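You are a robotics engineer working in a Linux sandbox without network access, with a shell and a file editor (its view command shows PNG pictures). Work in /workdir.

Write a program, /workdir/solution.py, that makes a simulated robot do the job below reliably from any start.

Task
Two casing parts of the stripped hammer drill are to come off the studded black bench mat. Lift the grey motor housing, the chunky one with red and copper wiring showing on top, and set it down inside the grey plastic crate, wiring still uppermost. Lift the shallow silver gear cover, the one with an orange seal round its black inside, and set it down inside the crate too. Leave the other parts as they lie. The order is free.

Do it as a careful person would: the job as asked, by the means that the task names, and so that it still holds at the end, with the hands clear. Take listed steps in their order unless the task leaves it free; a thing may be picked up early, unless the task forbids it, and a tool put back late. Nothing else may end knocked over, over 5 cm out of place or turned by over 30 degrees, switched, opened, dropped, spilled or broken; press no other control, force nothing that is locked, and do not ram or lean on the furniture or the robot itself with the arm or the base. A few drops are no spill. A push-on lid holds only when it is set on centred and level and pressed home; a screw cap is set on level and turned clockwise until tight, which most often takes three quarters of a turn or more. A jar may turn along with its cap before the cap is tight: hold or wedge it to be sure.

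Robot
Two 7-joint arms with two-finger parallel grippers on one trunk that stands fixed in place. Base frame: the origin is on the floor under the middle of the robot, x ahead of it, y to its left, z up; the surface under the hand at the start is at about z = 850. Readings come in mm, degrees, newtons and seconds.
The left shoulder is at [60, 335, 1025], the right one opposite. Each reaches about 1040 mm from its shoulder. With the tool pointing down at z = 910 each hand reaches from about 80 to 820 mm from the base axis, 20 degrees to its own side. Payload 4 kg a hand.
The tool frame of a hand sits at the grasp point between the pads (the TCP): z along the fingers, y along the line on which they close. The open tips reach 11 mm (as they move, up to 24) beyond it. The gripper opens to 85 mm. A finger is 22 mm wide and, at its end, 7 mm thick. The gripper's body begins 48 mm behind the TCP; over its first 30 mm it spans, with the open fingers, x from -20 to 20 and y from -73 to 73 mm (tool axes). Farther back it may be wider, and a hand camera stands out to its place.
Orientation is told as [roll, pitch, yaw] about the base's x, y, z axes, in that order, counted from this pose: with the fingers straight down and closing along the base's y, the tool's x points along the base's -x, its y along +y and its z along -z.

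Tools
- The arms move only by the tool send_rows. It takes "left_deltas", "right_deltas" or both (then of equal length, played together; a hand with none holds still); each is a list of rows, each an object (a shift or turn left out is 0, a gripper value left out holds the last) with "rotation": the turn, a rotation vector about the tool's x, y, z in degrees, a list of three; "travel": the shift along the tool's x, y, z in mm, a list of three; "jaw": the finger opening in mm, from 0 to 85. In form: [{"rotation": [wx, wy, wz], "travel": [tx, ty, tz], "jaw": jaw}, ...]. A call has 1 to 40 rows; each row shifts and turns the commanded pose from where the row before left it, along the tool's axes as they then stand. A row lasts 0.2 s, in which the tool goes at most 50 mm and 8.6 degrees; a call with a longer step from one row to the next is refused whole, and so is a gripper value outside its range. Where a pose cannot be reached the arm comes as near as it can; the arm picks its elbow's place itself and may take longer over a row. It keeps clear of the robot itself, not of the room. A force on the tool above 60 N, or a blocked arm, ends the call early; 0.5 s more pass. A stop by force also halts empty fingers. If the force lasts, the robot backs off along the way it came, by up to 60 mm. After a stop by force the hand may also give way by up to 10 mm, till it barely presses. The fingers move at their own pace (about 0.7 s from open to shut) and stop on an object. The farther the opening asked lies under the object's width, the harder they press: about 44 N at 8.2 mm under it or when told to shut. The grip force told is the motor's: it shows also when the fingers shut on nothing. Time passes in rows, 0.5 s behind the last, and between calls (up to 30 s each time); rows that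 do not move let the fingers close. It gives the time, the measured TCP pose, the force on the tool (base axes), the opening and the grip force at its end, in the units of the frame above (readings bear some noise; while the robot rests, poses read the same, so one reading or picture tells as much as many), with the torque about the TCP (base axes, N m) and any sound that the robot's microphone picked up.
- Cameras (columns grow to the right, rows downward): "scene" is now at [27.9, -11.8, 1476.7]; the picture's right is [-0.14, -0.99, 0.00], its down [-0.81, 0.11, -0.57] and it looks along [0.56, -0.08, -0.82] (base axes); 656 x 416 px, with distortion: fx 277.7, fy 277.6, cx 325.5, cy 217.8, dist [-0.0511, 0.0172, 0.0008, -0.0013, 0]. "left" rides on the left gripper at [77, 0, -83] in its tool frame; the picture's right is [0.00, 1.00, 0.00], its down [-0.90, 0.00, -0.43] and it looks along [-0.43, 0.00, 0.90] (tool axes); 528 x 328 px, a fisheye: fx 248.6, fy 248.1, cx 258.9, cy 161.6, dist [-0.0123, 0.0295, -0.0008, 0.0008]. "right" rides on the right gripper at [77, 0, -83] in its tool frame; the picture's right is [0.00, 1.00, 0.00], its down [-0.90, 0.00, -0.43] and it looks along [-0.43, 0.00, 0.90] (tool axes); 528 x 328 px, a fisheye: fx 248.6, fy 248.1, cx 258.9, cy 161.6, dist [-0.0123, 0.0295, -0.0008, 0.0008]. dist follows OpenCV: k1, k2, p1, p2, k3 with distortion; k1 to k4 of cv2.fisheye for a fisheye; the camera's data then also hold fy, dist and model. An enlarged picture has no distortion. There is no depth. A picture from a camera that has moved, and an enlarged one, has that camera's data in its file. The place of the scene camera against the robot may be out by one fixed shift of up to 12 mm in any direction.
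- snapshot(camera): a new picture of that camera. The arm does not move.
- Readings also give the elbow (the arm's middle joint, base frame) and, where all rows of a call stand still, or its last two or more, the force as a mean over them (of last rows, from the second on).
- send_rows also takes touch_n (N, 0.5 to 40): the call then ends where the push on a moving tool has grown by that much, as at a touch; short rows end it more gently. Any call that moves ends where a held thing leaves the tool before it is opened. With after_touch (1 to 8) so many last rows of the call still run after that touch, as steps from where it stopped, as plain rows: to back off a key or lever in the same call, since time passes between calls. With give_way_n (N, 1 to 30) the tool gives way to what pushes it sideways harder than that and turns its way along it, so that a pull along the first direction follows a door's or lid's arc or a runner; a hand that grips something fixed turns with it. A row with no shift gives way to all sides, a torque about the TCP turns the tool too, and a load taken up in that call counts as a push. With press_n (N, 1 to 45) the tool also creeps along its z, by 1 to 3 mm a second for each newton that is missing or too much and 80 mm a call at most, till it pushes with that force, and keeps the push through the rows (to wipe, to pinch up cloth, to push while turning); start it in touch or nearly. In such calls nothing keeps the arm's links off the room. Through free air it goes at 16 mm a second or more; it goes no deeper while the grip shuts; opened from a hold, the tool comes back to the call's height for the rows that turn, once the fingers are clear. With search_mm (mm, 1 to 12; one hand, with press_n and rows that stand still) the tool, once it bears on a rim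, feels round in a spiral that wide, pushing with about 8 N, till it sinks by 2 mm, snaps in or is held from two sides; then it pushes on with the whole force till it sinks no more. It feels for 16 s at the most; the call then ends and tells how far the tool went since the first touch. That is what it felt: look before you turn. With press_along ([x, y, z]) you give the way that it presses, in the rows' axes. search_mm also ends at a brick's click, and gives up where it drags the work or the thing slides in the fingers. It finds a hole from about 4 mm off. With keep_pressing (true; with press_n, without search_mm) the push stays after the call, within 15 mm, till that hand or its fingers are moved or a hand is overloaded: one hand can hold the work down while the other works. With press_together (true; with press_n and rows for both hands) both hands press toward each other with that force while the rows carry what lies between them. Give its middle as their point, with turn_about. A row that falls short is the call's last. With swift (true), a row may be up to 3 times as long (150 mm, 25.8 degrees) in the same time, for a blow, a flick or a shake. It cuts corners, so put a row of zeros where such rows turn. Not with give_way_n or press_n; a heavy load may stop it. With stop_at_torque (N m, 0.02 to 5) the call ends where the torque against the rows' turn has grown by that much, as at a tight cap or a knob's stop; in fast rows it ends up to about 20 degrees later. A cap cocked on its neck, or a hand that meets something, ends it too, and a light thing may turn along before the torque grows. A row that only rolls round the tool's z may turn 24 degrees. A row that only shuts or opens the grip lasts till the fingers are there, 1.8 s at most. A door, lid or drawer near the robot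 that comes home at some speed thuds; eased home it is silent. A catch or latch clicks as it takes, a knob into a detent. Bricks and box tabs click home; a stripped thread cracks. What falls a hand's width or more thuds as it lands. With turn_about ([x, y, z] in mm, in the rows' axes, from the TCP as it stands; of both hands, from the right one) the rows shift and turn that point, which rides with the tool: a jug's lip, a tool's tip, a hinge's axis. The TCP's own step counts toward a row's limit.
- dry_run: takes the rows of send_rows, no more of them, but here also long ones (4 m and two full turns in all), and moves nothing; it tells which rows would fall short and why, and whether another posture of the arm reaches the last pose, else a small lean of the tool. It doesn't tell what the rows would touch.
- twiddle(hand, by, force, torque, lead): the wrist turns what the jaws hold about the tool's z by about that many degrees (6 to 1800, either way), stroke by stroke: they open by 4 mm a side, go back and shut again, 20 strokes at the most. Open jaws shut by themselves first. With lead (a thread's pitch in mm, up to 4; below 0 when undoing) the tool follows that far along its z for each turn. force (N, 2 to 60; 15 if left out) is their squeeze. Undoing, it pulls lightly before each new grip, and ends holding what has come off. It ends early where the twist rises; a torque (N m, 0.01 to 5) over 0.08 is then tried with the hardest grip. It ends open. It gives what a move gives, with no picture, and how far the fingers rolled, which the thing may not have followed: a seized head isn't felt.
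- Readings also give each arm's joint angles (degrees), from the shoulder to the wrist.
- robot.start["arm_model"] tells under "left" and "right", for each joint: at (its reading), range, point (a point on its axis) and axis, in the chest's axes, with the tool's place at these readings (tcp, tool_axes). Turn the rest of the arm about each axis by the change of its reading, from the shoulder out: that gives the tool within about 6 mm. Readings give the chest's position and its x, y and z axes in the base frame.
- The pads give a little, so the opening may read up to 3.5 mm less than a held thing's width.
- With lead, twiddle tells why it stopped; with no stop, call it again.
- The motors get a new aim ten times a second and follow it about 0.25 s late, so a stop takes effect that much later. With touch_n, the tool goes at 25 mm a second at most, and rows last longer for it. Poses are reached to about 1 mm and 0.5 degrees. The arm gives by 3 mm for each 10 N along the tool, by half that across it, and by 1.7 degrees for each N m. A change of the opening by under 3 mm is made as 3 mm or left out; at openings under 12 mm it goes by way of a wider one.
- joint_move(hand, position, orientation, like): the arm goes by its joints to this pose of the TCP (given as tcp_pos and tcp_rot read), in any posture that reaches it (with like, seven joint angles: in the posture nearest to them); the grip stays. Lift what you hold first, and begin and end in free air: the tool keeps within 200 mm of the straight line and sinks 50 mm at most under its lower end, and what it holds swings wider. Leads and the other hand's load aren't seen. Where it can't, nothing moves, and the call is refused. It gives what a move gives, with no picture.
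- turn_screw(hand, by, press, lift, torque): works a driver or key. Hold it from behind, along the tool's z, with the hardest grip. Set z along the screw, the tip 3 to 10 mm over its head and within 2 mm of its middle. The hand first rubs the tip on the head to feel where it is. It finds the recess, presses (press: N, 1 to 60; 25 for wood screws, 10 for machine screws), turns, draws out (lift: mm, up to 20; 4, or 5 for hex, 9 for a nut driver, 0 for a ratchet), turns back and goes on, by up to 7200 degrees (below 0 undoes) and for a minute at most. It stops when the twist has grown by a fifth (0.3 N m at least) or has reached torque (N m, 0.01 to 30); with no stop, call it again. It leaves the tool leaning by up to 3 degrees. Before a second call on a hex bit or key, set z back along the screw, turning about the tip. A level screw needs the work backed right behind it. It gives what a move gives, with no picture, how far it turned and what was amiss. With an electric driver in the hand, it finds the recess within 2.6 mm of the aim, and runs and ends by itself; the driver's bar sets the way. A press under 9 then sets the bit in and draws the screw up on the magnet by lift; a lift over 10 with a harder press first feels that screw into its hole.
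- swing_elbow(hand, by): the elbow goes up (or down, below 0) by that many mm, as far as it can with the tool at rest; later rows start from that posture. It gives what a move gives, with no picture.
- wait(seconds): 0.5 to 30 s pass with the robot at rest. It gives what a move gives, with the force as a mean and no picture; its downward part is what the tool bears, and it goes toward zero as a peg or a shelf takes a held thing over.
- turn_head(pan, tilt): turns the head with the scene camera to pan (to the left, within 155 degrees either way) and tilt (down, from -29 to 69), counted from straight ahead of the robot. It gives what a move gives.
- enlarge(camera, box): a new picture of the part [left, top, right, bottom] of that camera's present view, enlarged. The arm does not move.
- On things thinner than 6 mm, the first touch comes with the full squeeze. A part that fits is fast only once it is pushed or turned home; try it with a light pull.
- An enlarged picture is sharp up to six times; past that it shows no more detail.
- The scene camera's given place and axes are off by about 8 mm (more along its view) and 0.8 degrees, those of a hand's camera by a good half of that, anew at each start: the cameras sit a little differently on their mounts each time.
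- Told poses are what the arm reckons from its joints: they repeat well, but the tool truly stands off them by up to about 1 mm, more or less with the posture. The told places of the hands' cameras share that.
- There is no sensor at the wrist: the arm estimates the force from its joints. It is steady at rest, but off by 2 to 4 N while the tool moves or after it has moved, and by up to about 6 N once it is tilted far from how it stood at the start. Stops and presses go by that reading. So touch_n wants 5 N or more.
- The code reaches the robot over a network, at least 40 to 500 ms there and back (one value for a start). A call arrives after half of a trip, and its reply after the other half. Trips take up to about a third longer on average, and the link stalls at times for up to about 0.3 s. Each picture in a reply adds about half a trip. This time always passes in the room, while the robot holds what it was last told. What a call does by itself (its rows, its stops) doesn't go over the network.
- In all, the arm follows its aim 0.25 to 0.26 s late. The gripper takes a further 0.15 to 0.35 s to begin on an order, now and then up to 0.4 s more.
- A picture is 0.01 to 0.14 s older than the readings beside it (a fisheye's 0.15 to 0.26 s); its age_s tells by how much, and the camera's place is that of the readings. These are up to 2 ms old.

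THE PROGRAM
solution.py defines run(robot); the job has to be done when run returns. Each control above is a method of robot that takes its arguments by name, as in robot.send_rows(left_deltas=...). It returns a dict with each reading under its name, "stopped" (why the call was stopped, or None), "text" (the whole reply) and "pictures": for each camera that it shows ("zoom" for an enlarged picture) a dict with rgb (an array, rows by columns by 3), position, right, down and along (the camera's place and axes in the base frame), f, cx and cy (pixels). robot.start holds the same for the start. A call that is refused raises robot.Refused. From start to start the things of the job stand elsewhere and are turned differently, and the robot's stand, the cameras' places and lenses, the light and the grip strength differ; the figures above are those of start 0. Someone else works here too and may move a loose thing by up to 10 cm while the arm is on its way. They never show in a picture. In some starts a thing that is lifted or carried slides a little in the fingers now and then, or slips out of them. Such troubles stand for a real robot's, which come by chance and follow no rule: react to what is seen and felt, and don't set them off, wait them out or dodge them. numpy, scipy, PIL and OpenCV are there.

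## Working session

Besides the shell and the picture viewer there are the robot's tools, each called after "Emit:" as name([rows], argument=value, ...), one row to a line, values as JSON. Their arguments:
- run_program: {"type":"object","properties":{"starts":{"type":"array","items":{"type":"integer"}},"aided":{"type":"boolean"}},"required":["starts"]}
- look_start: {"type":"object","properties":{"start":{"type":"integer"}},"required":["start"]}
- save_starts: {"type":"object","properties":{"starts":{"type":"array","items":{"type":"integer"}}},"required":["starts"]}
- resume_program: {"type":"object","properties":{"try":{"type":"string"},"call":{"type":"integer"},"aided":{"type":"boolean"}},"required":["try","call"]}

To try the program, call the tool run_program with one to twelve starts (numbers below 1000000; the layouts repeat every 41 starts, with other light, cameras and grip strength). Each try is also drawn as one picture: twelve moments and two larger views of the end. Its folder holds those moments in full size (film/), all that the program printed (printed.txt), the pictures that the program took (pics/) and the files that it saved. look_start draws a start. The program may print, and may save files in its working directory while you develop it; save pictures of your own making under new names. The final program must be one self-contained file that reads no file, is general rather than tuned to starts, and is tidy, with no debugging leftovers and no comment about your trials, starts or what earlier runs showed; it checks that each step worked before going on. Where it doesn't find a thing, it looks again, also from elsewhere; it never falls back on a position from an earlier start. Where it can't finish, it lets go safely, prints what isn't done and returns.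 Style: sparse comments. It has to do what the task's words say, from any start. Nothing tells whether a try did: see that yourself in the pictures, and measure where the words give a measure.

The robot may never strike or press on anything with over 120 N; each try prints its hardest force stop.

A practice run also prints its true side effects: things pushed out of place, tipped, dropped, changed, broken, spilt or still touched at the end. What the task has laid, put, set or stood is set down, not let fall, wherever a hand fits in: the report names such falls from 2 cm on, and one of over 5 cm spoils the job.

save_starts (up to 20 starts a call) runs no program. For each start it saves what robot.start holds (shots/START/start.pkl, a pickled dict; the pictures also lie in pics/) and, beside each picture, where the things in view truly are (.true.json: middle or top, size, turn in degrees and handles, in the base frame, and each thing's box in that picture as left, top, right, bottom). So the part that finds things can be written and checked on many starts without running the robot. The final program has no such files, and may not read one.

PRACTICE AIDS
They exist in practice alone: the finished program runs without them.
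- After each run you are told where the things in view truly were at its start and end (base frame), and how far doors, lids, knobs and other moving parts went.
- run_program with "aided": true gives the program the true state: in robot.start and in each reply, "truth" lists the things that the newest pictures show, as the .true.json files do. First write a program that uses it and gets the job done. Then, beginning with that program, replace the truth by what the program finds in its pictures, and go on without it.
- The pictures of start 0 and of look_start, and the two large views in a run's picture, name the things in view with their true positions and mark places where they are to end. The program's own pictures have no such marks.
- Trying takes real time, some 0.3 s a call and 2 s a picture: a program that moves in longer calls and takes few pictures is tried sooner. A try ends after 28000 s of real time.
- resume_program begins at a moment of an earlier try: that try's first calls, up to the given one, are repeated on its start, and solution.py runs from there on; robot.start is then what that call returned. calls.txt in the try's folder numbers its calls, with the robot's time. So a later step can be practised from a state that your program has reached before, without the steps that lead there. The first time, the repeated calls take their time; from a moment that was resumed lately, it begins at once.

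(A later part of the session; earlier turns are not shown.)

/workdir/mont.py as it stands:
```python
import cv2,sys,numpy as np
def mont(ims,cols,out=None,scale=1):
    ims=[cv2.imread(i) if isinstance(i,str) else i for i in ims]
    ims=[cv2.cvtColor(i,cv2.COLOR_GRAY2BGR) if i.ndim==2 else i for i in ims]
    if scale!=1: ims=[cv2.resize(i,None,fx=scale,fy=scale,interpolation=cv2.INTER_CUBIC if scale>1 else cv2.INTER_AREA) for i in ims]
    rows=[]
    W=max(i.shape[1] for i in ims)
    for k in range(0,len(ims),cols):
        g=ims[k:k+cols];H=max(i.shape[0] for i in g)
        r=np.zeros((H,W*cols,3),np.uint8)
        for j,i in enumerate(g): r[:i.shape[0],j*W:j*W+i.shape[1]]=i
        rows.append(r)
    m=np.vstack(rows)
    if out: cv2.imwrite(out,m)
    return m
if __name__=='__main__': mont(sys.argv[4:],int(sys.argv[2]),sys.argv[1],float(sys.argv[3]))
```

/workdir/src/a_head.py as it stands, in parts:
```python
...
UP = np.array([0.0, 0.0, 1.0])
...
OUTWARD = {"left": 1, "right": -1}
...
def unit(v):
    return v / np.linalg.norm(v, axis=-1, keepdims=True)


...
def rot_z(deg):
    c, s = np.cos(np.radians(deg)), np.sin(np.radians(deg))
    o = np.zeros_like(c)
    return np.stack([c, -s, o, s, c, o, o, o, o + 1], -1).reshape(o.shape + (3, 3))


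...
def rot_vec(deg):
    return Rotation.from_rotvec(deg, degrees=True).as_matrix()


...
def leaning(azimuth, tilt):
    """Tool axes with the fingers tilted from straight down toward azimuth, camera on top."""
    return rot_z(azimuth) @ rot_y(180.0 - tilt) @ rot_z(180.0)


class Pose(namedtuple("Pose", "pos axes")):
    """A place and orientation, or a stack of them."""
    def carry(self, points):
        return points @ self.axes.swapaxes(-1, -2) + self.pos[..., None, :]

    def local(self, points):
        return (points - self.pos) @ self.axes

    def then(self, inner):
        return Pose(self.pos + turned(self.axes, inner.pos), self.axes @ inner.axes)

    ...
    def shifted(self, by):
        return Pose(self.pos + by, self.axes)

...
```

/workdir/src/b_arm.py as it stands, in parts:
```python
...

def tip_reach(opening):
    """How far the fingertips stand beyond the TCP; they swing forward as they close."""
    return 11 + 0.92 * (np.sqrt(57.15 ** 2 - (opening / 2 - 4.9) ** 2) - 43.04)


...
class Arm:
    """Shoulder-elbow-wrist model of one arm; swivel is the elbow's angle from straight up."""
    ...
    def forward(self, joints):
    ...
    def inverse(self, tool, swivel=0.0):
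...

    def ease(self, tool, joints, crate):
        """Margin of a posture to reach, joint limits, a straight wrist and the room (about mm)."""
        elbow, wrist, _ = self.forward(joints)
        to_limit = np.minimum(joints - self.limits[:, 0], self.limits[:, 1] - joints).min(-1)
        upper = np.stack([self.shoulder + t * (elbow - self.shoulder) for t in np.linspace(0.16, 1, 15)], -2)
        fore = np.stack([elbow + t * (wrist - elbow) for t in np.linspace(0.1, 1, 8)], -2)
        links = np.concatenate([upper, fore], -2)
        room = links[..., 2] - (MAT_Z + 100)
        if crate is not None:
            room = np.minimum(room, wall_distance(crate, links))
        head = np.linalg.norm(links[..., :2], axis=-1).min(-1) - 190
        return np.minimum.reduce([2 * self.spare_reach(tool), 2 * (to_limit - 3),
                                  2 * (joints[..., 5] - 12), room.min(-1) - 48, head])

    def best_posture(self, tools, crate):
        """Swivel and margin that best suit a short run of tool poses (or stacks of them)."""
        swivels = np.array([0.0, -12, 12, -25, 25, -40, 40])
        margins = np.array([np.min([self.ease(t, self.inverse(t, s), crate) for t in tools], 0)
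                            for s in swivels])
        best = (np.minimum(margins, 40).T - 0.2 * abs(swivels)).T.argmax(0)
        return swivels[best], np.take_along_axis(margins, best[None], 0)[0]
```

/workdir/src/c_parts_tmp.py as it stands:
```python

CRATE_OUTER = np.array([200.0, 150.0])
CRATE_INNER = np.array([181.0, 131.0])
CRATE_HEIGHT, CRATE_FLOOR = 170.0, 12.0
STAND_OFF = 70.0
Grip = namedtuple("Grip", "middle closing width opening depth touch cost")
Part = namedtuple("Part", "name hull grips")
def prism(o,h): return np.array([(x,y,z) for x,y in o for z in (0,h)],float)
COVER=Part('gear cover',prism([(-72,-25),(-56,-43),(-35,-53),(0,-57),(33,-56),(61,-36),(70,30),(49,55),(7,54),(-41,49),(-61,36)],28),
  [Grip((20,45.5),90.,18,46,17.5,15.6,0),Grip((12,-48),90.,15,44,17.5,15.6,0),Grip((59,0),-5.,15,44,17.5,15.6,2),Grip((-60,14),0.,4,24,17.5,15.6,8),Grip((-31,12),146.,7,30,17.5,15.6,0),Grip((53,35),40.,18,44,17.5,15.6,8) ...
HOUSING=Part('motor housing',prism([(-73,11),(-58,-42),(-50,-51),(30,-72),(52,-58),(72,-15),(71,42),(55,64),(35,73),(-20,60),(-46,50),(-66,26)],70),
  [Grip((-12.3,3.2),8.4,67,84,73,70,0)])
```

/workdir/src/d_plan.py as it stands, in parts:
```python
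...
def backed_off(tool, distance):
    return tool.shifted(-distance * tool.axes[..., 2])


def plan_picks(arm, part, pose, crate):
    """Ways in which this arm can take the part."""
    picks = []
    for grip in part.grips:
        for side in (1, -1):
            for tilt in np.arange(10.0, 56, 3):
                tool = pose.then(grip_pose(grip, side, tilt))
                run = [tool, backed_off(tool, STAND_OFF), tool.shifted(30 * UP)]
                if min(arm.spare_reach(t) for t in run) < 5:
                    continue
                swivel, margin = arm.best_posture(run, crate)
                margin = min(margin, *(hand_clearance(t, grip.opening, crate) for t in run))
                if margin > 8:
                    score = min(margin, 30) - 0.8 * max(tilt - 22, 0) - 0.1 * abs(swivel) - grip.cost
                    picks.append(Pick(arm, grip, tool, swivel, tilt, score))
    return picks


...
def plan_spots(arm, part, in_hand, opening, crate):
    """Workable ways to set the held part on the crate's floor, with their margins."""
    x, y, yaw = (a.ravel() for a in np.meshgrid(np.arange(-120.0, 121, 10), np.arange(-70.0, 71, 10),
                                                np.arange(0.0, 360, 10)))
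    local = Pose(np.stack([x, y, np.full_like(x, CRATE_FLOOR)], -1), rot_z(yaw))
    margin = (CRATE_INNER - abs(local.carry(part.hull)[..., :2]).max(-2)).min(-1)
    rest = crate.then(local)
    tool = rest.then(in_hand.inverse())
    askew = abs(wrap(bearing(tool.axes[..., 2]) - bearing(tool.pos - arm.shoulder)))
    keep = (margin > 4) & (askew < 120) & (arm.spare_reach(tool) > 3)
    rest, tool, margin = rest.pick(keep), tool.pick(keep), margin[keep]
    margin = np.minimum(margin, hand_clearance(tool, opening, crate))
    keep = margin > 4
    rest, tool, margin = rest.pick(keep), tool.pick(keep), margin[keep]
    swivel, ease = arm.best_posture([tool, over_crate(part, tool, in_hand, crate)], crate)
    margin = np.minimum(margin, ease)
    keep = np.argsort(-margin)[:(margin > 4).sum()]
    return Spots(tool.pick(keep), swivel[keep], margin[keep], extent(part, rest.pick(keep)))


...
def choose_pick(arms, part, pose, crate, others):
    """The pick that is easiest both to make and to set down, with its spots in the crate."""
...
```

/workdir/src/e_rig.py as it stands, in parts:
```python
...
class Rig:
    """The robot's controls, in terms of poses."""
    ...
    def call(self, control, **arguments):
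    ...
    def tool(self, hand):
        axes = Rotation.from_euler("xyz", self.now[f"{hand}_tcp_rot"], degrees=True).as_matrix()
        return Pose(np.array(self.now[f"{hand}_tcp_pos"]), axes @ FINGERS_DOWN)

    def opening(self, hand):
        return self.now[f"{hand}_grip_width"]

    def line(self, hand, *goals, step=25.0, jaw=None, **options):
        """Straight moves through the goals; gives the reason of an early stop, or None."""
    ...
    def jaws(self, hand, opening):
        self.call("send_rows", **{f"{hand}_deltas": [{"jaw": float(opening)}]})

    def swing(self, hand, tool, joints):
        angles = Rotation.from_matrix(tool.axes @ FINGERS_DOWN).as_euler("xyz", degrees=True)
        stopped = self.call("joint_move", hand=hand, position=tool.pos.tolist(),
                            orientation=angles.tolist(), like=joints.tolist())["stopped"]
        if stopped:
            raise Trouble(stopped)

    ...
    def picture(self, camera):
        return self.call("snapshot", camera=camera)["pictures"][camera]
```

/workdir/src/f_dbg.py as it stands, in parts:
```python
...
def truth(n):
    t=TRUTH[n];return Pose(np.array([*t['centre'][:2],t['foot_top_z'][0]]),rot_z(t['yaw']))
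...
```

View /workdir/runs/009_start13/film.png

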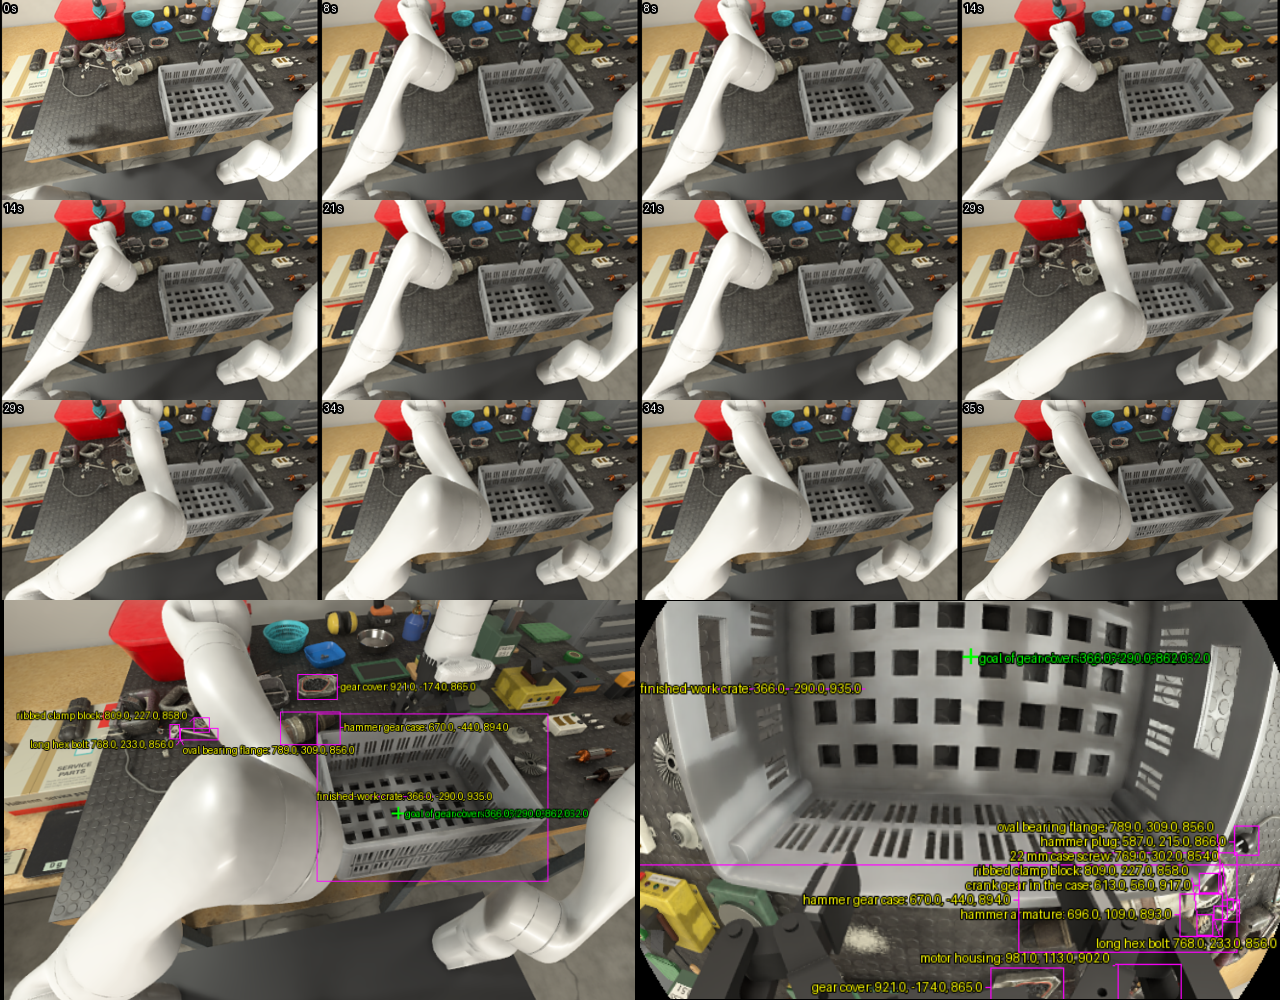

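```bash
cd /workdir; ls runs/009_start13/pics runs/009_start13/film; python3 mont.py v/a.png 2 1.7 runs/008_start13/pics/011_left.png runs/008_start13/pics/013_left.png runs/008_start13/pics/016_left.png runs/008_start13/pics/023_left.png
```

```text
runs/009_start13/film:
00_0s.png
01_8s.png
02_8s.png
03_14s.png
04_14s.png
05_21s.png
06_21s.png
07_29s.png
08_29s.png
09_34s.png
10_34s.png
11_35s.png

runs/009_start13/pics:
017_left.json
017_left.png
018_left.json
018_left.png
021_left.json
021_left.png
024_left.json
024_left.png
```

```bash
cd /workdir/src; cat > f_exp.py <<'E'
def run2(robot):
    rig=Rig(robot)
    for t in robot.start['truth']: TRUTH[t['name']]=t
    h='left'
    def look(tag):
        r=rig.call('enlarge',camera=h,box=[110,110,410,296]);t=TRUTH['motor housing'];T=rig.tool(h)
        print('REL',tag,T.local(np.array(t['centre'],float)).round(1),t['tilt'],rig.opening(h))
        return rig.opening(h)>50
    look('start')
    for k in range(8):
        r=rig.call('wait',seconds=4)
        if not look(k): return
    a=rig.tool(h);b=a.shifted(np.array([-100.,0,0]))
    for k in range(8):
        rig.line(h,(b,a)[k%2],step=15)
        if not look(k): return
E
cat a_head.py c_parts_tmp.py b_arm.py d_plan.py e_rig.py f_dbg.py f_exp.py > ../solution.py
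```

```text
(no output)
```

Emit:
resume_program(try="008_start13", call=13, aided=true)

```text
start 13: the program ran to its end; ended at 73 s after 25 calls; force stops 0; side effects: motor housing tipped; motor housing was dropped, not set down; motor housing was let fall 12 cm into its place; picture: runs/010_start13/film.png
truly, at the start (base frame, mm): motor housing middle [872.0, 136.0, 894.0], turned -90.0 degrees; parts crate top [366.0, -290.0, 862.0], turned 88.0 degrees; gear cover middle [921.0, -174.0, 865.0], turned 86.0 degrees; finished-work crate middle [366.0, -290.0, 935.0], turned 88.0 degrees; small digital scale tare button middle [439.0, 585.0, 759.0], slid to -0.0 (shut 0.0, open 2.0); hammer cord middle [630.0, 376.0, 862.0]; hammer gear case middle [670.0, -44.0, 894.0], turned -67.0 degrees; crank gear in the case middle [614.0, 56.0, 917.0], turned to -0.0 degrees (shut 0.0, open 360.0); small digital scale middle [525.0, 640.0, 749.0], turned -90.0 degrees
truly, at the end (base frame, mm): motor housing middle [896.0, 134.0, 917.0], turned -140.0 degrees; parts crate top [366.0, -290.0, 862.0], turned 88.0 degrees; gear cover middle [921.0, -174.0, 865.0], turned 86.0 degrees; finished-work crate middle [366.0, -290.0, 935.0], turned 88.0 degrees; hammer armature middle [696.0, 109.0, 893.0], turned to -78.2 degrees (shut 0.0, open 360.0); ribbed clamp block middle [809.0, 227.0, 858.0], turned -90.0 degrees; long hex bolt middle [768.0, 233.0, 856.0], turned -116.0 degrees; crank gear in the case middle [613.0, 56.0, 917.0], turned to -15.6 degrees (shut 0.0, open 360.0); flange screw middle [841.0, 36.0, 856.0], turned -150.0 degrees; hammer gear case middle [670.0, -44.0, 894.0], turned -67.0 degrees; oval bearing flange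 middle [789.0, 309.0, 856.0], turned -90.0 degrees; 22 mm case screw middle [769.0, 302.0, 854.0], turned 163.0 degrees; sander switch middle [1090.0, 183.0, 1128.0], slid to 0.0 (shut 0.0, open 7.0); rubber grommet middle [844.0, 314.0, 857.0], turned -62.0 degrees; cordless detail sander middle [1079.0, 182.0, 1081.0], turned 5.0 degrees; flange screw middle [817.0, -37.0, 856.0], turned 178.0 degrees
truly, parts that move: small digital scale tare button slides from 0 (shut) to 2 (open) mm: -0 at the start, -0 to -0 on the way, -0 at the end; crank gear in the case turns from 0 (shut) to 360 (open) degrees: -0 at the start, -15.6 to -0 on the way, -15.6 at the end; hammer armature turns from 0 (shut) to 360 (open) degrees: -0 at the start, -78.2 to -0 on the way, -78.2 at the end; sander switch slides from 0 (shut) to 7 (open) mm: 0 at the start, 0 to 0 on the way, 0 at the end
ear ', [921.0, -174.0, 865.0], 86.0, 0), ('finis', [366.0, -290.0, 935.0], 88.0, 0)]
REL 2 [-33.1   9.3  39.3] 12 67.3
40.8 enlarge zoom [('motor', [834.0, 133.0, 1050.0], -89.0, 12), ('gear ', [921.0, -174.0, 865.0], 86.0, 0), ('finis', [366.0, -290.0, 935.0], 88.0, 0)]
REL 3 [-33.1   9.3  39.3] 12 67.3
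45.8 enlarge zoom [('motor', [834.0, 133.0, 1050.0], -89.0, 12), ('gear ', [921.0, -174.0, 865.0], 86.0, 0), ('finis', [366.0, -290.0, 935.0], 88.0, 0)]
REL 4 [-33.1   9.3  39.3] 12 67.3
50.8 enlarge zoom [('motor', [834.0, 133.0, 1050.0], -89.0, 12), ('gear ', [921.0, -174.0, 865.0], 86.0, 0), ('finis', [366.0, -290.0, 935.0], 88.0, 0)]
REL 5 [-33.1   9.3  39.3] 12 67.3
55.8 enlarge zoom [('motor', [834.0, 133.0, 1050.0], -89.0, 12), ('gear ', [921.0, -174.0, 865.0], 86.0, 0), ('finis', [366.0, -290.0, 935.0], 88.0, 0)]
REL 6 [-33.1   9.3  39.3] 12 67.3
60.8 enlarge zoom [('motor', [834.0, 133.0, 1050.0], -89.0, 12), ('gear ', [921.0, -174.0, 865.0], 86.0, 0), ('finis', [366.0, -290.0, 935.0], 88.0, 0)]
REL 7 [-33.1   9.3  39.3] 12 67.3
63.9 send_rows left [723.7, 140.6, 1099.8] [0.4, 50.4, -171.2] F [-1.1, -3.5, -13.2] [0.45, -0.46, 0.37] w 67.3 20.4 q [69, 46, 82, 85, -50, 38, 5]  
63.9 enlarge zoom [('motor', [734.0, 132.0, 1049.0], -89.0, 11), ('gear ', [921.0, -174.0, 865.0], 86.0, 0), ('finis', [366.0, -290.0, 935.0], 88.0, 0)]
REL 0 [-33.5   9.8  39.3] 11 67.3
67.0 send_rows left [824.2, 142.4, 1101.0] [-0.1, 50.3, -171.6] F [0.4, -3.7, -13.2] [0.52, -0.23, 0.44] w 67.3 20.5 q [52, 54, 78, 63, -54, 47, 1]  
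67.0 enlarge zoom [('motor', [834.0, 135.0, 1050.0], -89.0, 12), ('gear ', [921.0, -174.0, 865.0], 86.0, 0), ('finis', [366.0, -290.0, 935.0], 88.0, 0)]
REL 1 [-33.7   8.8  39.2] 12 67.3
70.2 send_rows left [723.2, 140.2, 1100.3] [0.4, 50.3, -171.3] F [0.0, -5.0, -11.2] [0.64, -0.1, 0.47] w 67.3 20.6 q [69, 46, 82, 85, -50, 38, 5]  
70.2 enlarge zoom [('motor', [733.0, 132.0, 1049.0], -89.0, 11), ('gear ', [921.0, -174.0, 865.0], 86.0, 0), ('finis', [366.0, -290.0, 935.0], 88.0, 0)]
REL 2 [-34.1   9.3  39.3] 11 67.3
72.3 send_rows left [791.6, 140.6, 1101.9] [0.4, 50.4, -171.1] F [-0.6, -4.3, -2.3] [0.6, -0.53, 0.4] w 11.2 1.7 q [58, 51, 79, 71, -52, 43, 2] stopped in row 5 (left hand): the held thing left the tool; the commanded pose is now the measured one 
72.3 enlarge zoom [('motor', [912.0, 126.0, 916.0], -127.0, 101), ('gear ', [921.0, -174.0, 865.0], 86.0, 0), ('finis', [366.0, -290.0, 935.0], 88.0, 0)]
REL 3 [-68.9  31.6 208.6] 101 11.2
```

```bash
cd /workdir; python3 - <<'E'
import pickle,cv2,numpy as np,mont
P=pickle.load(open('runs/010_start13/pics.pkl','rb'))
ims=[p[2]['rgb'] for p in P]
print(len(ims),ims[0].shape,P[0][2]['f'])
g=[cv2.GaussianBlur(cv2.cvtColor(i,cv2.COLOR_RGB2GRAY),(0,0),1) for i in ims]
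pts=cv2.goodFeaturesToTrack(g[0],200,.02,8)
for k in range(1,len(g)-1):
    q,st,_=cv2.calcOpticalFlowPyrLK(g[0],g[k],pts,None)
    d=(q-pts)[:,0];m=(abs(pts[:,0,0]-264)<80)&(abs(pts[:,0,1]-170)<80)
    print(k,np.median(d[m],0).round(2))
mont.mont([i[...,::-1].copy() for i in (ims[0],ims[9],ims[10],ims[11])],2,'v/a.png',1.7)
E
```

```text
13 (528, 528, 3) 339.6
1 [0.02 0.01]
2 [0.04 0.03]
3 [0.03 0.04]
4 [-0.01  0.03]
5 [0.08 0.07]
6 [0.04 0.1 ]
7 [0.07 0.11]
8 [0.08 0.13]
9 [0.15 1.  ]
10 [0.11 0.21]
11 [0.07 1.71]
```

View /workdir/v/a.png

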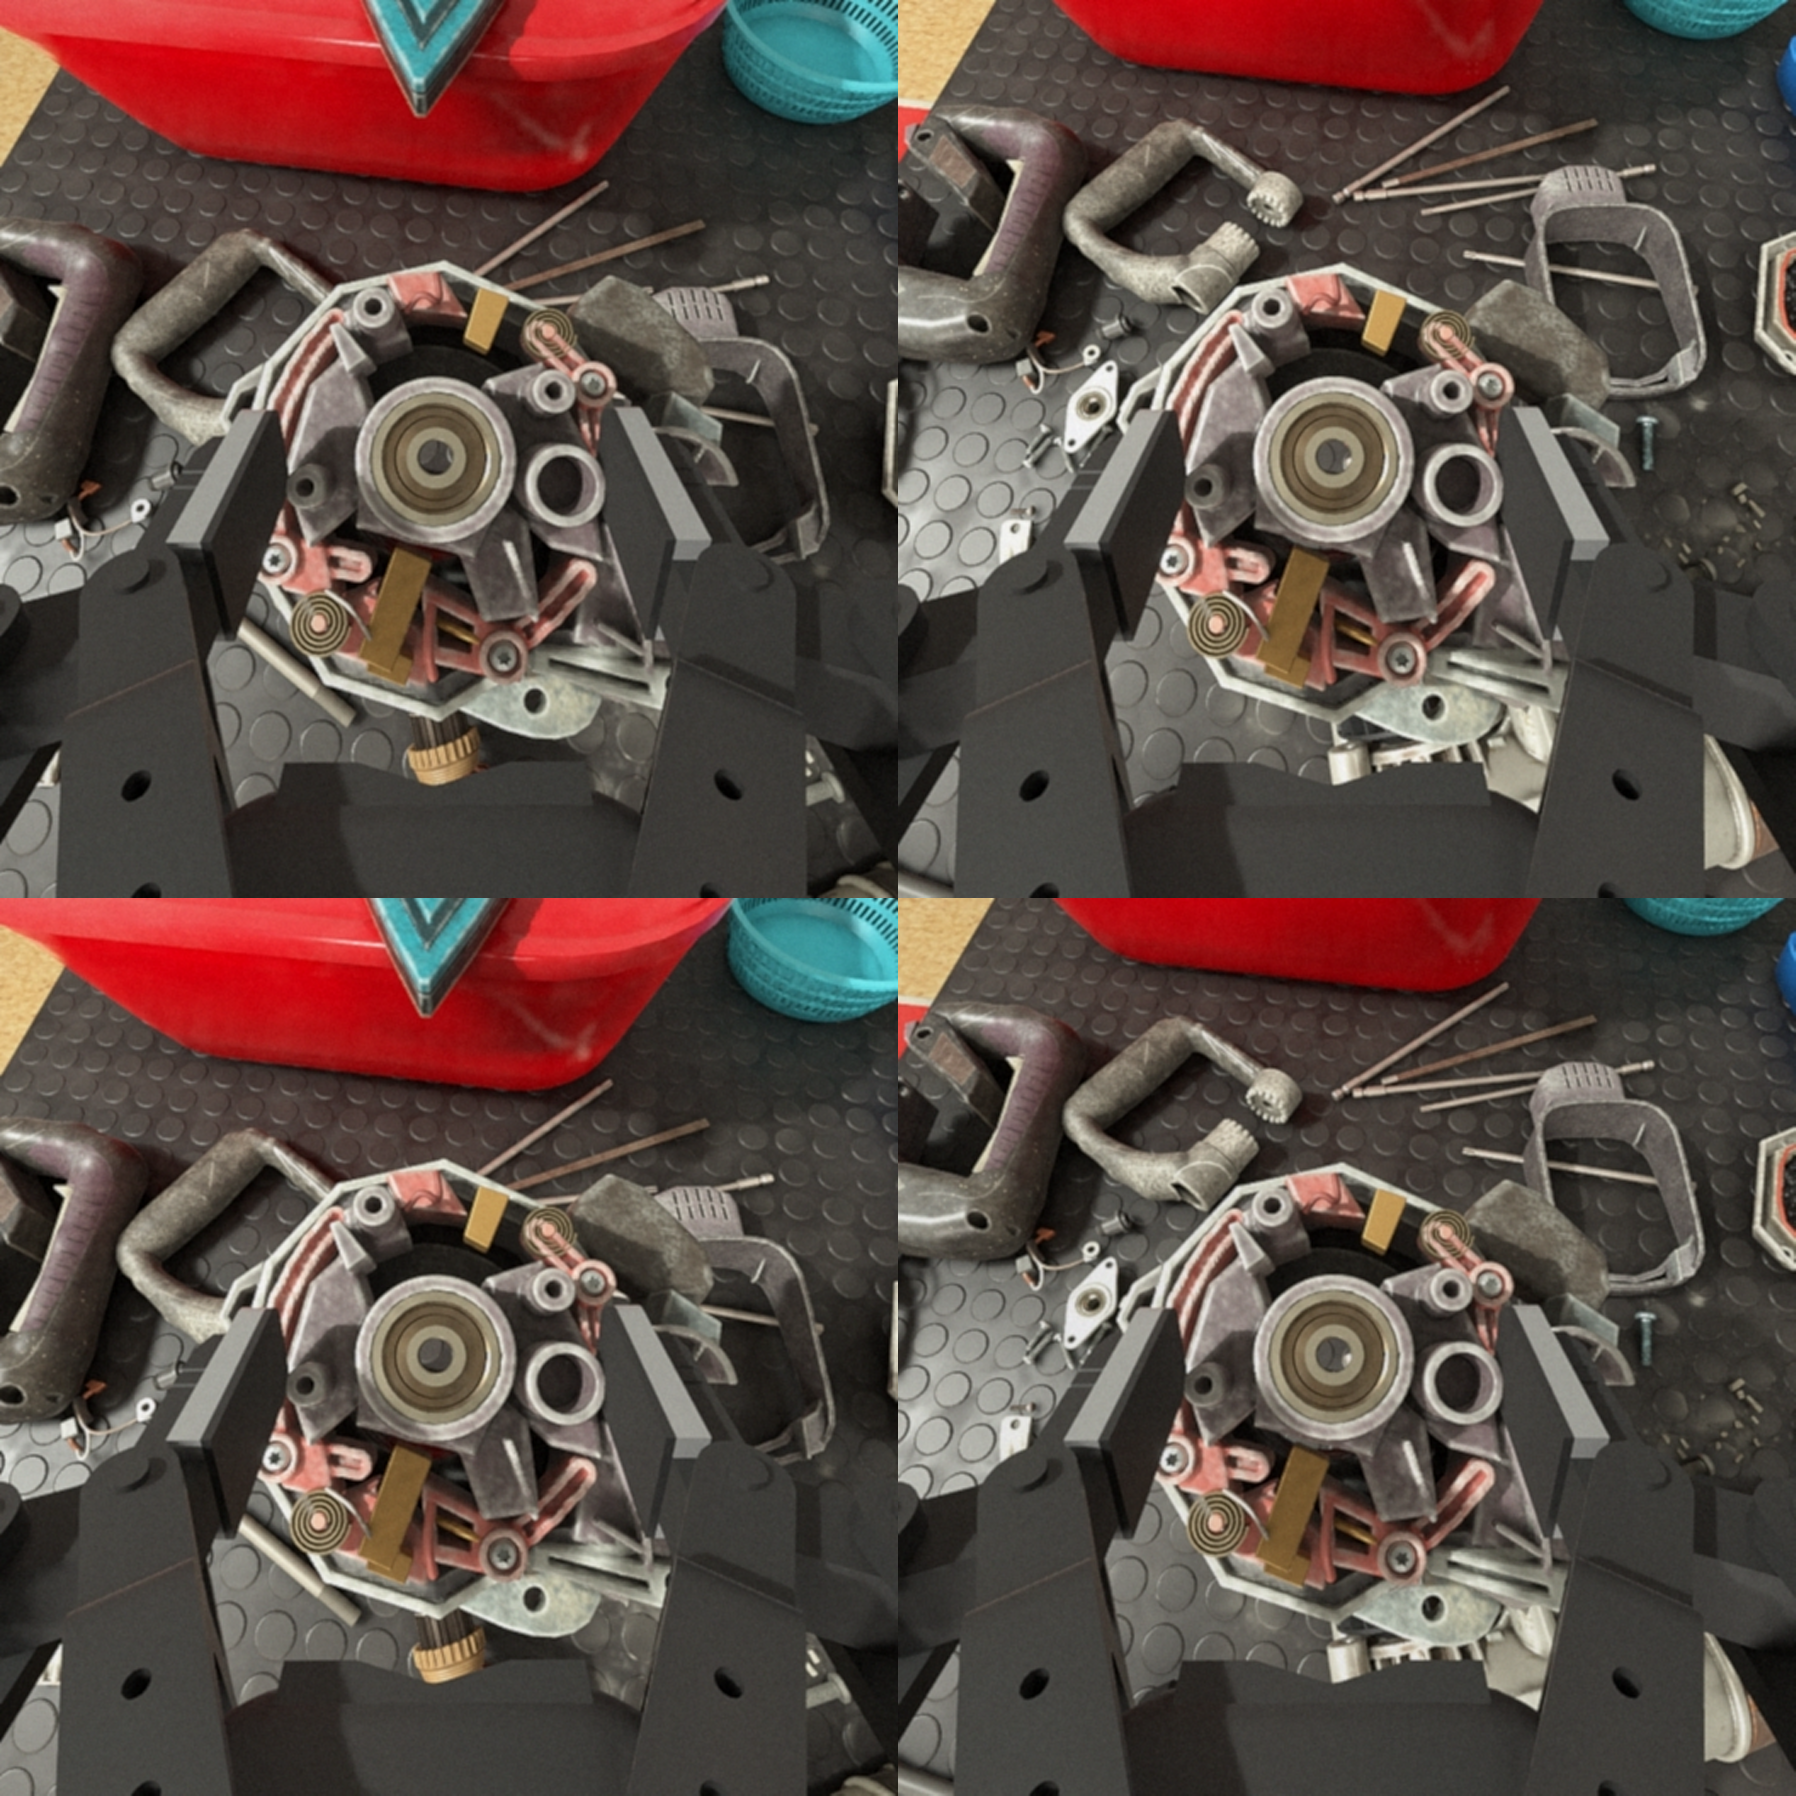

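```bash
cd /workdir/src; cat > f_exp.py <<'E'
def run2(robot):
    rig=Rig(robot)
    for t in robot.start['truth']: TRUTH[t['name']]=t
    h='left';arm=rig.arms[h];p=truth('motor housing');g=HOUSING.grips[0]
    def rel(tag):
        t=TRUTH['motor housing'];T=rig.tool(h)
        print('REL',tag,T.local(np.array(t['centre'],float)).round(1),t['centre'],t['tilt'],rig.opening(h))
        return rig.opening(h)>40
    def corners():
        t=rig.tool(h);w=rig.opening(h)
        print('corners',p.local(t.carry(np.array([[-11,s*w/2,tip_reach(w)] for s in(1,-1)]))).round(1).tolist())
    axes=rot_vec(-3.0*rot_z(98.4)[:,0])@leaning(98.4,50.)
    def at(z,w,fw=4): return p.then(Pose(np.array([-12.8,3.2,z])+fw*rot_z(98.4)[:,0]-axes@[-11,0,tip_reach(w)],axes))
    rig.line(h,at(95,80),jaw=80);corners()
    rig.line(h,at(78,80),step=10);corners()
    rig.line(h,at(60,80),step=2,touch_n=6);corners()
    rig.picture(h)
    z=p.local(rig.tool(h).carry(np.array([[-11,0,tip_reach(rig.opening(h))]])))[0,2]
    rig.line(h,at(z+0.5,68));corners()
    rig.jaws(h,0);corners();rig.call('enlarge',camera=h,box=[110,10,410,310])
    rig.line(h,rig.tool(h).shifted(30*UP),step=8);rel('lift')
    rig.line(h,backed_off(rig.tool(h),60).shifted(90*UP),step=15);rel('up');rig.call('enlarge',camera=h,box=[110,10,410,310])
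    a=rig.tool(h);b=a.shifted(np.array([-100.,0,0]))
    for k in range(16):
        rig.line(h,(b,a)[k%2],step=15)
        if not rel(k): break
    rig.call('enlarge',camera=h,box=[110,10,410,310]);rel('end')
E
sed -i 's/    if h: print(n\[.time_s.\],control,h/    if h and (r["stopped"] or VERB): print(n["time_s"],control,h/; s/^LOG=\[\]/VERB=0;LOG=[]/' f_dbg.py
cat a_head.py c_parts_tmp.py b_arm.py d_plan.py e_rig.py f_dbg.py f_exp.py > ../solution.py
```

```text
(no output)
```

Emit:
resume_program(try="008_start13", call=4, aided=true)

```text
start 13: the program ran to its end; ended at 36 s after 16 calls; force stops 0; side effects: motor housing tipped; motor housing was dropped, not set down; motor housing was let fall 14 cm into its place; picture: runs/011_start13/film.png
truly, at the start (base frame, mm): motor housing middle [872.0, 136.0, 894.0], turned -90.0 degrees; parts crate top [366.0, -290.0, 862.0], turned 88.0 degrees; gear cover middle [921.0, -174.0, 865.0], turned 86.0 degrees; finished-work crate middle [366.0, -290.0, 935.0], turned 88.0 degrees; small digital scale tare button middle [439.0, 585.0, 759.0], slid to -0.0 (shut 0.0, open 2.0); hammer cord middle [630.0, 376.0, 862.0]; hammer gear case middle [670.0, -44.0, 894.0], turned -67.0 degrees; crank gear in the case middle [614.0, 56.0, 917.0], turned to -0.0 degrees (shut 0.0, open 360.0); small digital scale middle [525.0, 640.0, 749.0], turned -90.0 degrees
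truly, at the end (base frame, mm): motor housing middle [966.0, 187.0, 914.0], turned -50.0 degrees; parts crate top [366.0, -290.0, 862.0], turned 88.0 degrees; gear cover middle [921.0, -174.0, 865.0], turned 86.0 degrees; finished-work crate middle [366.0, -290.0, 935.0], turned 88.0 degrees; hammer armature middle [696.0, 109.0, 893.0], turned to 92.3 degrees (shut 0.0, open 360.0); crank gear in the case middle [613.0, 56.0, 917.0], turned to 18.5 degrees (shut 0.0, open 360.0); hammer gear case middle [669.0, -44.0, 894.0], turned -67.0 degrees; long hex bolt middle [768.0, 233.0, 856.0], turned -116.0 degrees; ribbed clamp block middle [809.0, 227.0, 858.0], turned -90.0 degrees; hammer plug middle [587.0, 215.0, 866.0], turned -60.0 degrees; 27 mm case screw middle [752.0, 295.0, 854.0], turned 81.0 degrees; flange screw middle [841.0, 36.0, 856.0], turned -150.0 degrees; 22 mm case screw middle [769.0, 302.0, 854.0], turned 163.0 degrees; flange screw middle [792.0, -6.0, 856.0], turned 94.0 degrees; oval bearing flange middle [789.0, 309.0, 856.0], turned -90.0 degrees; 24 mm case screw middle [758.0, 318.0, 854.0], turned -143.0 degrees
truly, parts that move: small digital scale tare button slides from 0 (shut) to 2 (open) mm: -0 at the start, -0 to -0 on the way, -0 at the end; crank gear in the case turns from 0 (shut) to 360 (open) degrees: -0 at the start, -0 to 18.5 on the way, 18.5 at the end; hammer armature turns from 0 (shut) to 360 (open) degrees: -0 at the start, -0 to 92.3 on the way, 92.3 at the end
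corners [[27.2, 12.7, 97.5], [-52.0, 0.7, 93.4]]
corners [[25.6, 13.2, 79.7], [-53.7, 2.0, 75.5]]
15.2 send_rows left [876.9, 149.9, 934.7] [4.7, 49.8, -168.0] F [-1.5, -3.7, -0.9] [0.39, -0.61, 0.35] w 80.2 0.9 q [45, 65, 64, 66, -65, 30, 8] stopped in row 9 (left hand): the force on the tool changed by as much as was asked; the commanded pose now lies on the row's line, as far along as the tool got 
corners [[26.2, 13.6, 70.2], [-53.0, 1.9, 65.9]]
15.2 snapshot left [('motor', [872.0, 136.0, 894.0], -90.0, 0), ('gear ', [921.0, -174.0, 865.0], 86.0, 0), ('finis', [366.0, -290.0, 935.0], 88.0, 0)]
corners [[26.6, 10.3, 72.2], [-52.6, -1.5, 68.1]]
corners [[22.9, 11.4, 70.3], [-46.7, 1.2, 66.7]]
18.2 enlarge zoom [('motor', [872.0, 136.0, 894.0], -90.0, 0), ('gear ', [921.0, -174.0, 865.0], 86.0, 0), ('finis', [366.0, -290.0, 935.0], 88.0, 0)]
REL lift [-31.3  10.2  32.4] [879.0, 139.0, 920.0] 12 70.0
REL up [-31.6  10.2  31.9] [833.0, 134.0, 1052.0] 12 70.0
23.6 enlarge zoom [('motor', [833.0, 134.0, 1052.0], -87.0, 12), ('gear ', [921.0, -174.0, 865.0], 86.0, 0), ('finis', [366.0, -290.0, 935.0], 88.0, 0)]
REL 0 [-32.1  10.1  32. ] [733.0, 134.0, 1052.0] 12 70.0
REL 1 [-31.6   9.6  32. ] [833.0, 134.0, 1052.0] 12 70.0
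REL 2 [-31.8   9.8  32. ] [734.0, 134.0, 1051.0] 12 70.0
REL 3 [-31.3   9.6  31.5] [832.0, 135.0, 1051.0] 12 70.0
35.7 send_rows left [726.9, 145.1, 1098.6] [4.0, 50.1, -168.5] F [-0.7, -4.0, -1.2] [0.31, -0.39, 0.35] w 0.0 17.4 q [68, 44, 80, 86, -51, 36, 7] stopped in row 7 (left hand): the held thing left the tool; the commanded pose is now the measured one 
REL 4 [ 13.3 -19.8 304.6] [965.0, 192.0, 913.0] 115 0.0
35.7 enlarge zoom [('motor', [965.0, 197.0, 914.0], -60.0, 118), ('gear ', [921.0, -174.0, 865.0], 86.0, 0), ('finis', [366.0, -290.0, 935.0], 88.0, 0)]
REL end [ 14.7 -24.7 304.4] [965.0, 197.0, 914.0] 118 0.0
```

```bash
cd /workdir/src; python3 - <<'E'
import re
s=open('b_arm.py').read()
s=s.replace('''    def ease(self, tool, joints, crate):
        """Margin of a posture to reach, joint limits, a straight wrist and the room (about mm)."""''','''    def shoulder_torque(self, joints, weight):
        elbow, wrist, tool = self.forward(joints)
        moment = (20.5 * unit(elbow - self.shoulder) + 9.2 * unit(wrist - elbow) + 3.1 * tool.axes[..., 2]
                  + weight * (tool.pos - self.shoulder) / 1000)
        return (moment * rot_z(joints[..., 0] * self.signs[0])[..., 0]).sum(-1)

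    def ease(self, tool, joints, crate, weight):
        """Margin of a posture to reach, joint limits, strength and the room (about mm)."""''')
s=s.replace('''room.min(-1) - 48, head])''','''room.min(-1) - 48, head,
                                  8 * (SHOULDER_TORQUE - self.shoulder_torque(joints, weight))])''')
s=s.replace("def best_posture(self, tools, crate):","def best_posture(self, tools, crate, weight=0.0):")
s=s.replace("-40, 40])","-40, 40, -50, 50, -60, 60])").replace("self.inverse(t, s), crate)","self.inverse(t, s), crate, weight)")
s=s.replace("def tip_reach","SHOULDER_TORQUE = 33.6\n\n\ndef tip_reach",1)
open('b_arm.py','w').write(s)
s=open('c_parts_tmp.py').read()
s=s.replace('"name hull grips"','"name hull grips weight"').replace("17.5,15.6,8)])","17.5,15.6,8)],2.5)").replace("73,70,0)])","73,70,0)],10.5)")
open('c_parts_tmp.py','w').write(s)
s=open('d_plan.py').read()
s=s.replace("arm.best_posture(run, crate)","arm.best_posture(run, crate, part.weight)").replace("in_hand, crate)], crate)","in_hand, crate)], crate, part.weight)")
open('d_plan.py','w').write(s)
E
cat a_head.py c_parts_tmp.py b_arm.py d_plan.py > ../m.py; cd ..; cat t2.py; cat > t4.py <<'E'
from m import *
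import json,pickle,glob
def load(s):
    st=pickle.load(open(f'shots/{s}/start.pkl','rb'));T={}
    for f in glob.glob(f'shots/{s}/pics/*.true.json'):
        j=json.load(open(f))
        for t in (j if isinstance(j,list) else j['things']): T[t['name']]=t
    return st,T
def pose(t): return Pose(np.array([*t['centre'][:2],t['foot_top_z'][0]],float),rot_z(float(t['yaw'])))
if __name__=='__main__':
  for s in range(40):
    if s==20: continue
    st,T=load(s)
    if 'motor housing' not in T or 'finished-work crate' not in T: print(s,'-');continue
    arms=[Arm(st,h) for h in OUTWARD];p=pose(T['motor housing']);cr=pose(T['finished-work crate'])
    try:
        pk,sp=choose_pick(arms,HOUSING,p,cr,None)
        print(s,p.pos,pk.arm.name,pk.tilt,pk.swivel,round(pk.score,1),round(float(pk.arm.shoulder_torque(pk.arm.inverse(pk.tool,pk.swivel),10.5)),1),len(sp.margin),sp.margin[0].round(1))
    except Trouble as e: print(s,p.pos,e)
E
python3 t4.py
```

```text
from solution import *
import json,os,time
for s in range(40):
    if not os.path.exists(f'shots/{s}/start.pkl'): continue
    d=pickle.load(open(f'shots/{s}/start.pkl','rb'))
    for c in ['left','right','scene']:
        for t in json.load(open(f'shots/{s}/pics/000_{c}.true.json'))['things']: TRUTH[t['name']]=t
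    t0=time.time()
    crate=truth('finished-work crate');o=[]
    other=choose_pick(Arm(d,'left'),HOUSING,truth(HOUSING.name),crate,None)[1]
    for part,h in ((COVER,'right'),(HOUSING,'left')):
        arm=Arm(d,h);p=truth(part.name);k,S=choose_pick(arm,part,p,crate,other)
        n,m=choose_spot(S,other);other=Spots(None,None,np.array([99.]),S.extent[[n]])
        o+=['|',part.grips.index(k.grip),k.tilt,k.swivel,round(k.score),round(m)]
        ih=k.tool.inverse().then(p)
        up=within_reach(arm,over_crate(part,k.tool,ih,crate));ab=over_crate(part,S.tool.pick(n),ih,crate)
        try: r=plan_route(arm,arm.inverse(up,k.swivel),ab,S.swivel[n],crate,k.grip.width,ih.carry(part.hull));o+=[len(r),r[-1].round().astype(int).tolist()]
        except Trouble as e: o.append(str(e))
    print(s,*o,round(time.time()-t0,1))
0 [822. 186. 850.] left 43.0 -60.0 7.2 29.6 1151 45.4
1 [872. 186. 850.] left 55.0 -60.0 -8.9 30.7 505 31.4
2 [772. 236. 850.] left 28.0 -50.0 20.2 29.5 612 30.3
3 [772. 186. 850.] left 28.0 -50.0 18.8 30.0 1157 44.5
4 [822. 186. 850.] left 43.0 -60.0 7.2 29.6 593 24.6
5 [872. 186. 850.] no grip is within reach
6 [822. 186. 850.] left 43.0 -60.0 7.2 29.6 1151 45.4
7 [822. 236. 850.] left 40.0 -50.0 9.8 29.9 1092 44.2
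8 [872. 236. 850.] left 55.0 -60.0 -5.1 30.2 820 38.6
9 [872. 186. 850.] left 52.0 -60.0 -10.5 31.2 9 5.5
10 [822. 236. 850.] left 40.0 -50.0 9.8 29.9 755 28.0
11 [822. 186. 850.] left 43.0 -60.0 7.2 29.6 785 26.6
12 [772. 136. 850.] left 31.0 -50.0 15.7 30.1 608 34.2
13 [872. 136. 850.] left 55.0 -60.0 -15.1 31.4 847 38.6
14 [822. 136. 850.] left 46.0 -60.0 4.8 29.8 523 32.7
15 [822. 136. 850.] no grip is within reach
16 [822. 186. 850.] left 43.0 -60.0 7.2 29.6 1133 44.6
17 [822. 236. 850.] left 40.0 -50.0 9.8 29.9 1000 33.8
18 [772. 186. 850.] left 28.0 -50.0 18.7 30.0 1150 44.3
19 [872. 186. 850.] left 55.0 -60.0 -9.0 30.7 504 31.2
21 [772. 186. 850.] left 28.0 -50.0 18.8 30.0 1157 44.5
22 [822. 186. 850.] left 43.0 -60.0 7.2 29.6 1155 45.6
23 [822. 186. 850.] left 43.0 -60.0 7.2 29.6 1148 45.3
24 [872. 186. 850.] no grip is within reach
25 [772. 236. 850.] left 28.0 -50.0 20.2 29.5 1911 57.4
26 [822. 236. 850.] left 40.0 -50.0 9.8 30.0 1701 51.7
27 [822. 186. 850.] left 43.0 -60.0 7.2 29.6 417 26.4
28 [822. 236. 850.] left 40.0 -50.0 9.9 29.9 854 38.1
29 [872. 186. 850.] left 55.0 -60.0 -9.0 30.7 504 31.2
30 [822. 186. 850.] left 43.0 -60.0 7.2 29.6 444 28.1
31 [872. 186. 850.] no grip is within reach
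32 [822. 186. 850.] left 43.0 -60.0 7.2 29.6 1151 45.4
33 [822. 136. 850.] left 46.0 -60.0 4.8 29.8 524 32.7
34 [822. 186. 850.] left 43.0 -60.0 7.2 29.6 1154 45.5
35 [772. 136. 850.] left 31.0 -50.0 15.7 30.1 2171 57.0
36 [872. 186. 850.] left 46.0 -60.0 -14.9 32.3 491 23.6
37 [872. 136. 850.] left 55.0 -60.0 -15.1 31.4 839 38.6
38 [822. 186. 850.] left 43.0 -60.0 7.2 29.6 40 10.0
39 [822. 186. 850.] left 43.0 -60.0 7.2 29.6 1151 45.4
```

```bash
cd /workdir/src; cat > f_exp.py <<'E'
def run2(robot):
    rig=Rig(robot)
    for t in robot.start['truth']: TRUTH[t['name']]=t
    h='left';arm=rig.arms[h];p=truth('motor housing');g=HOUSING.grips[0]
    pk=max(plan_picks(arm,HOUSING,p,truth('finished-work crate')),key=lambda p:p.score)
    out=[]
    def rel(tag):
        t=TRUTH['motor housing'];T=rig.tool(h)
        out.append((T.local(np.array(t['centre'],float)).round().astype(int).tolist(),t['tilt']))
        return rig.opening(h)>60
    def corners():
        t=rig.tool(h);w=rig.opening(h)
        print('corners',p.local(t.carry(np.array([[-11,s*w/2,tip_reach(w)] for s in(1,-1)]))).round(1).tolist(),w,rig.now['left_grip_force'])
    axes=rot_vec(-3.0*rot_z(98.4)[:,0])@leaning(98.4,pk.tilt)
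    def at(z,w,fw=2): return p.then(Pose(np.array([-12.8,3.2,z])+fw*rot_z(98.4)[:,0]-axes@[-11,0,tip_reach(w)],axes))
    v=at(120,80);rig.swing(h,v,arm.inverse(v,pk.swivel));rig.picture(h)
    if np.linalg.norm(truth('motor housing').pos-p.pos)>3: print('MOVED',truth('motor housing'));p=truth('motor housing')
    rig.line(h,at(95,80),jaw=80)
    rig.line(h,at(78,80),step=10)
    rig.line(h,at(60,80),step=2,touch_n=6);corners()
    z=p.local(rig.tool(h).carry(np.array([[-11,0,tip_reach(rig.opening(h))]])))[0,2]
    rig.line(h,at(z+0.5,68))
    rig.jaws(h,0);corners()
    rig.line(h,rig.tool(h).shifted(30*UP),step=8);rel('lift')
    rig.line(h,backed_off(rig.tool(h),60).shifted(70*UP),step=15);rel('up')
    a=rig.tool(h);b=a.shifted(np.array([-100.,0,0]))
    for k in range(14):
        rig.line(h,(b,a)[k%2],step=20)
        if not rel(k): break
    print(pk.tilt,len(out),out,TRUTH['motor housing']['centre'])
E
sed -i 's/^        print(n\[.time_s.\],control,c,/        if VERB: print(n["time_s"],control,c,/; s/if h and (r\["stopped"\] or VERB)/if h and ((r["stopped"] and "as was asked" not in r["stopped"]) or VERB)/' f_dbg.py
cat a_head.py c_parts_tmp.py b_arm.py d_plan.py e_rig.py f_dbg.py f_exp.py > ../solution.py
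```

```text
(no output)
```

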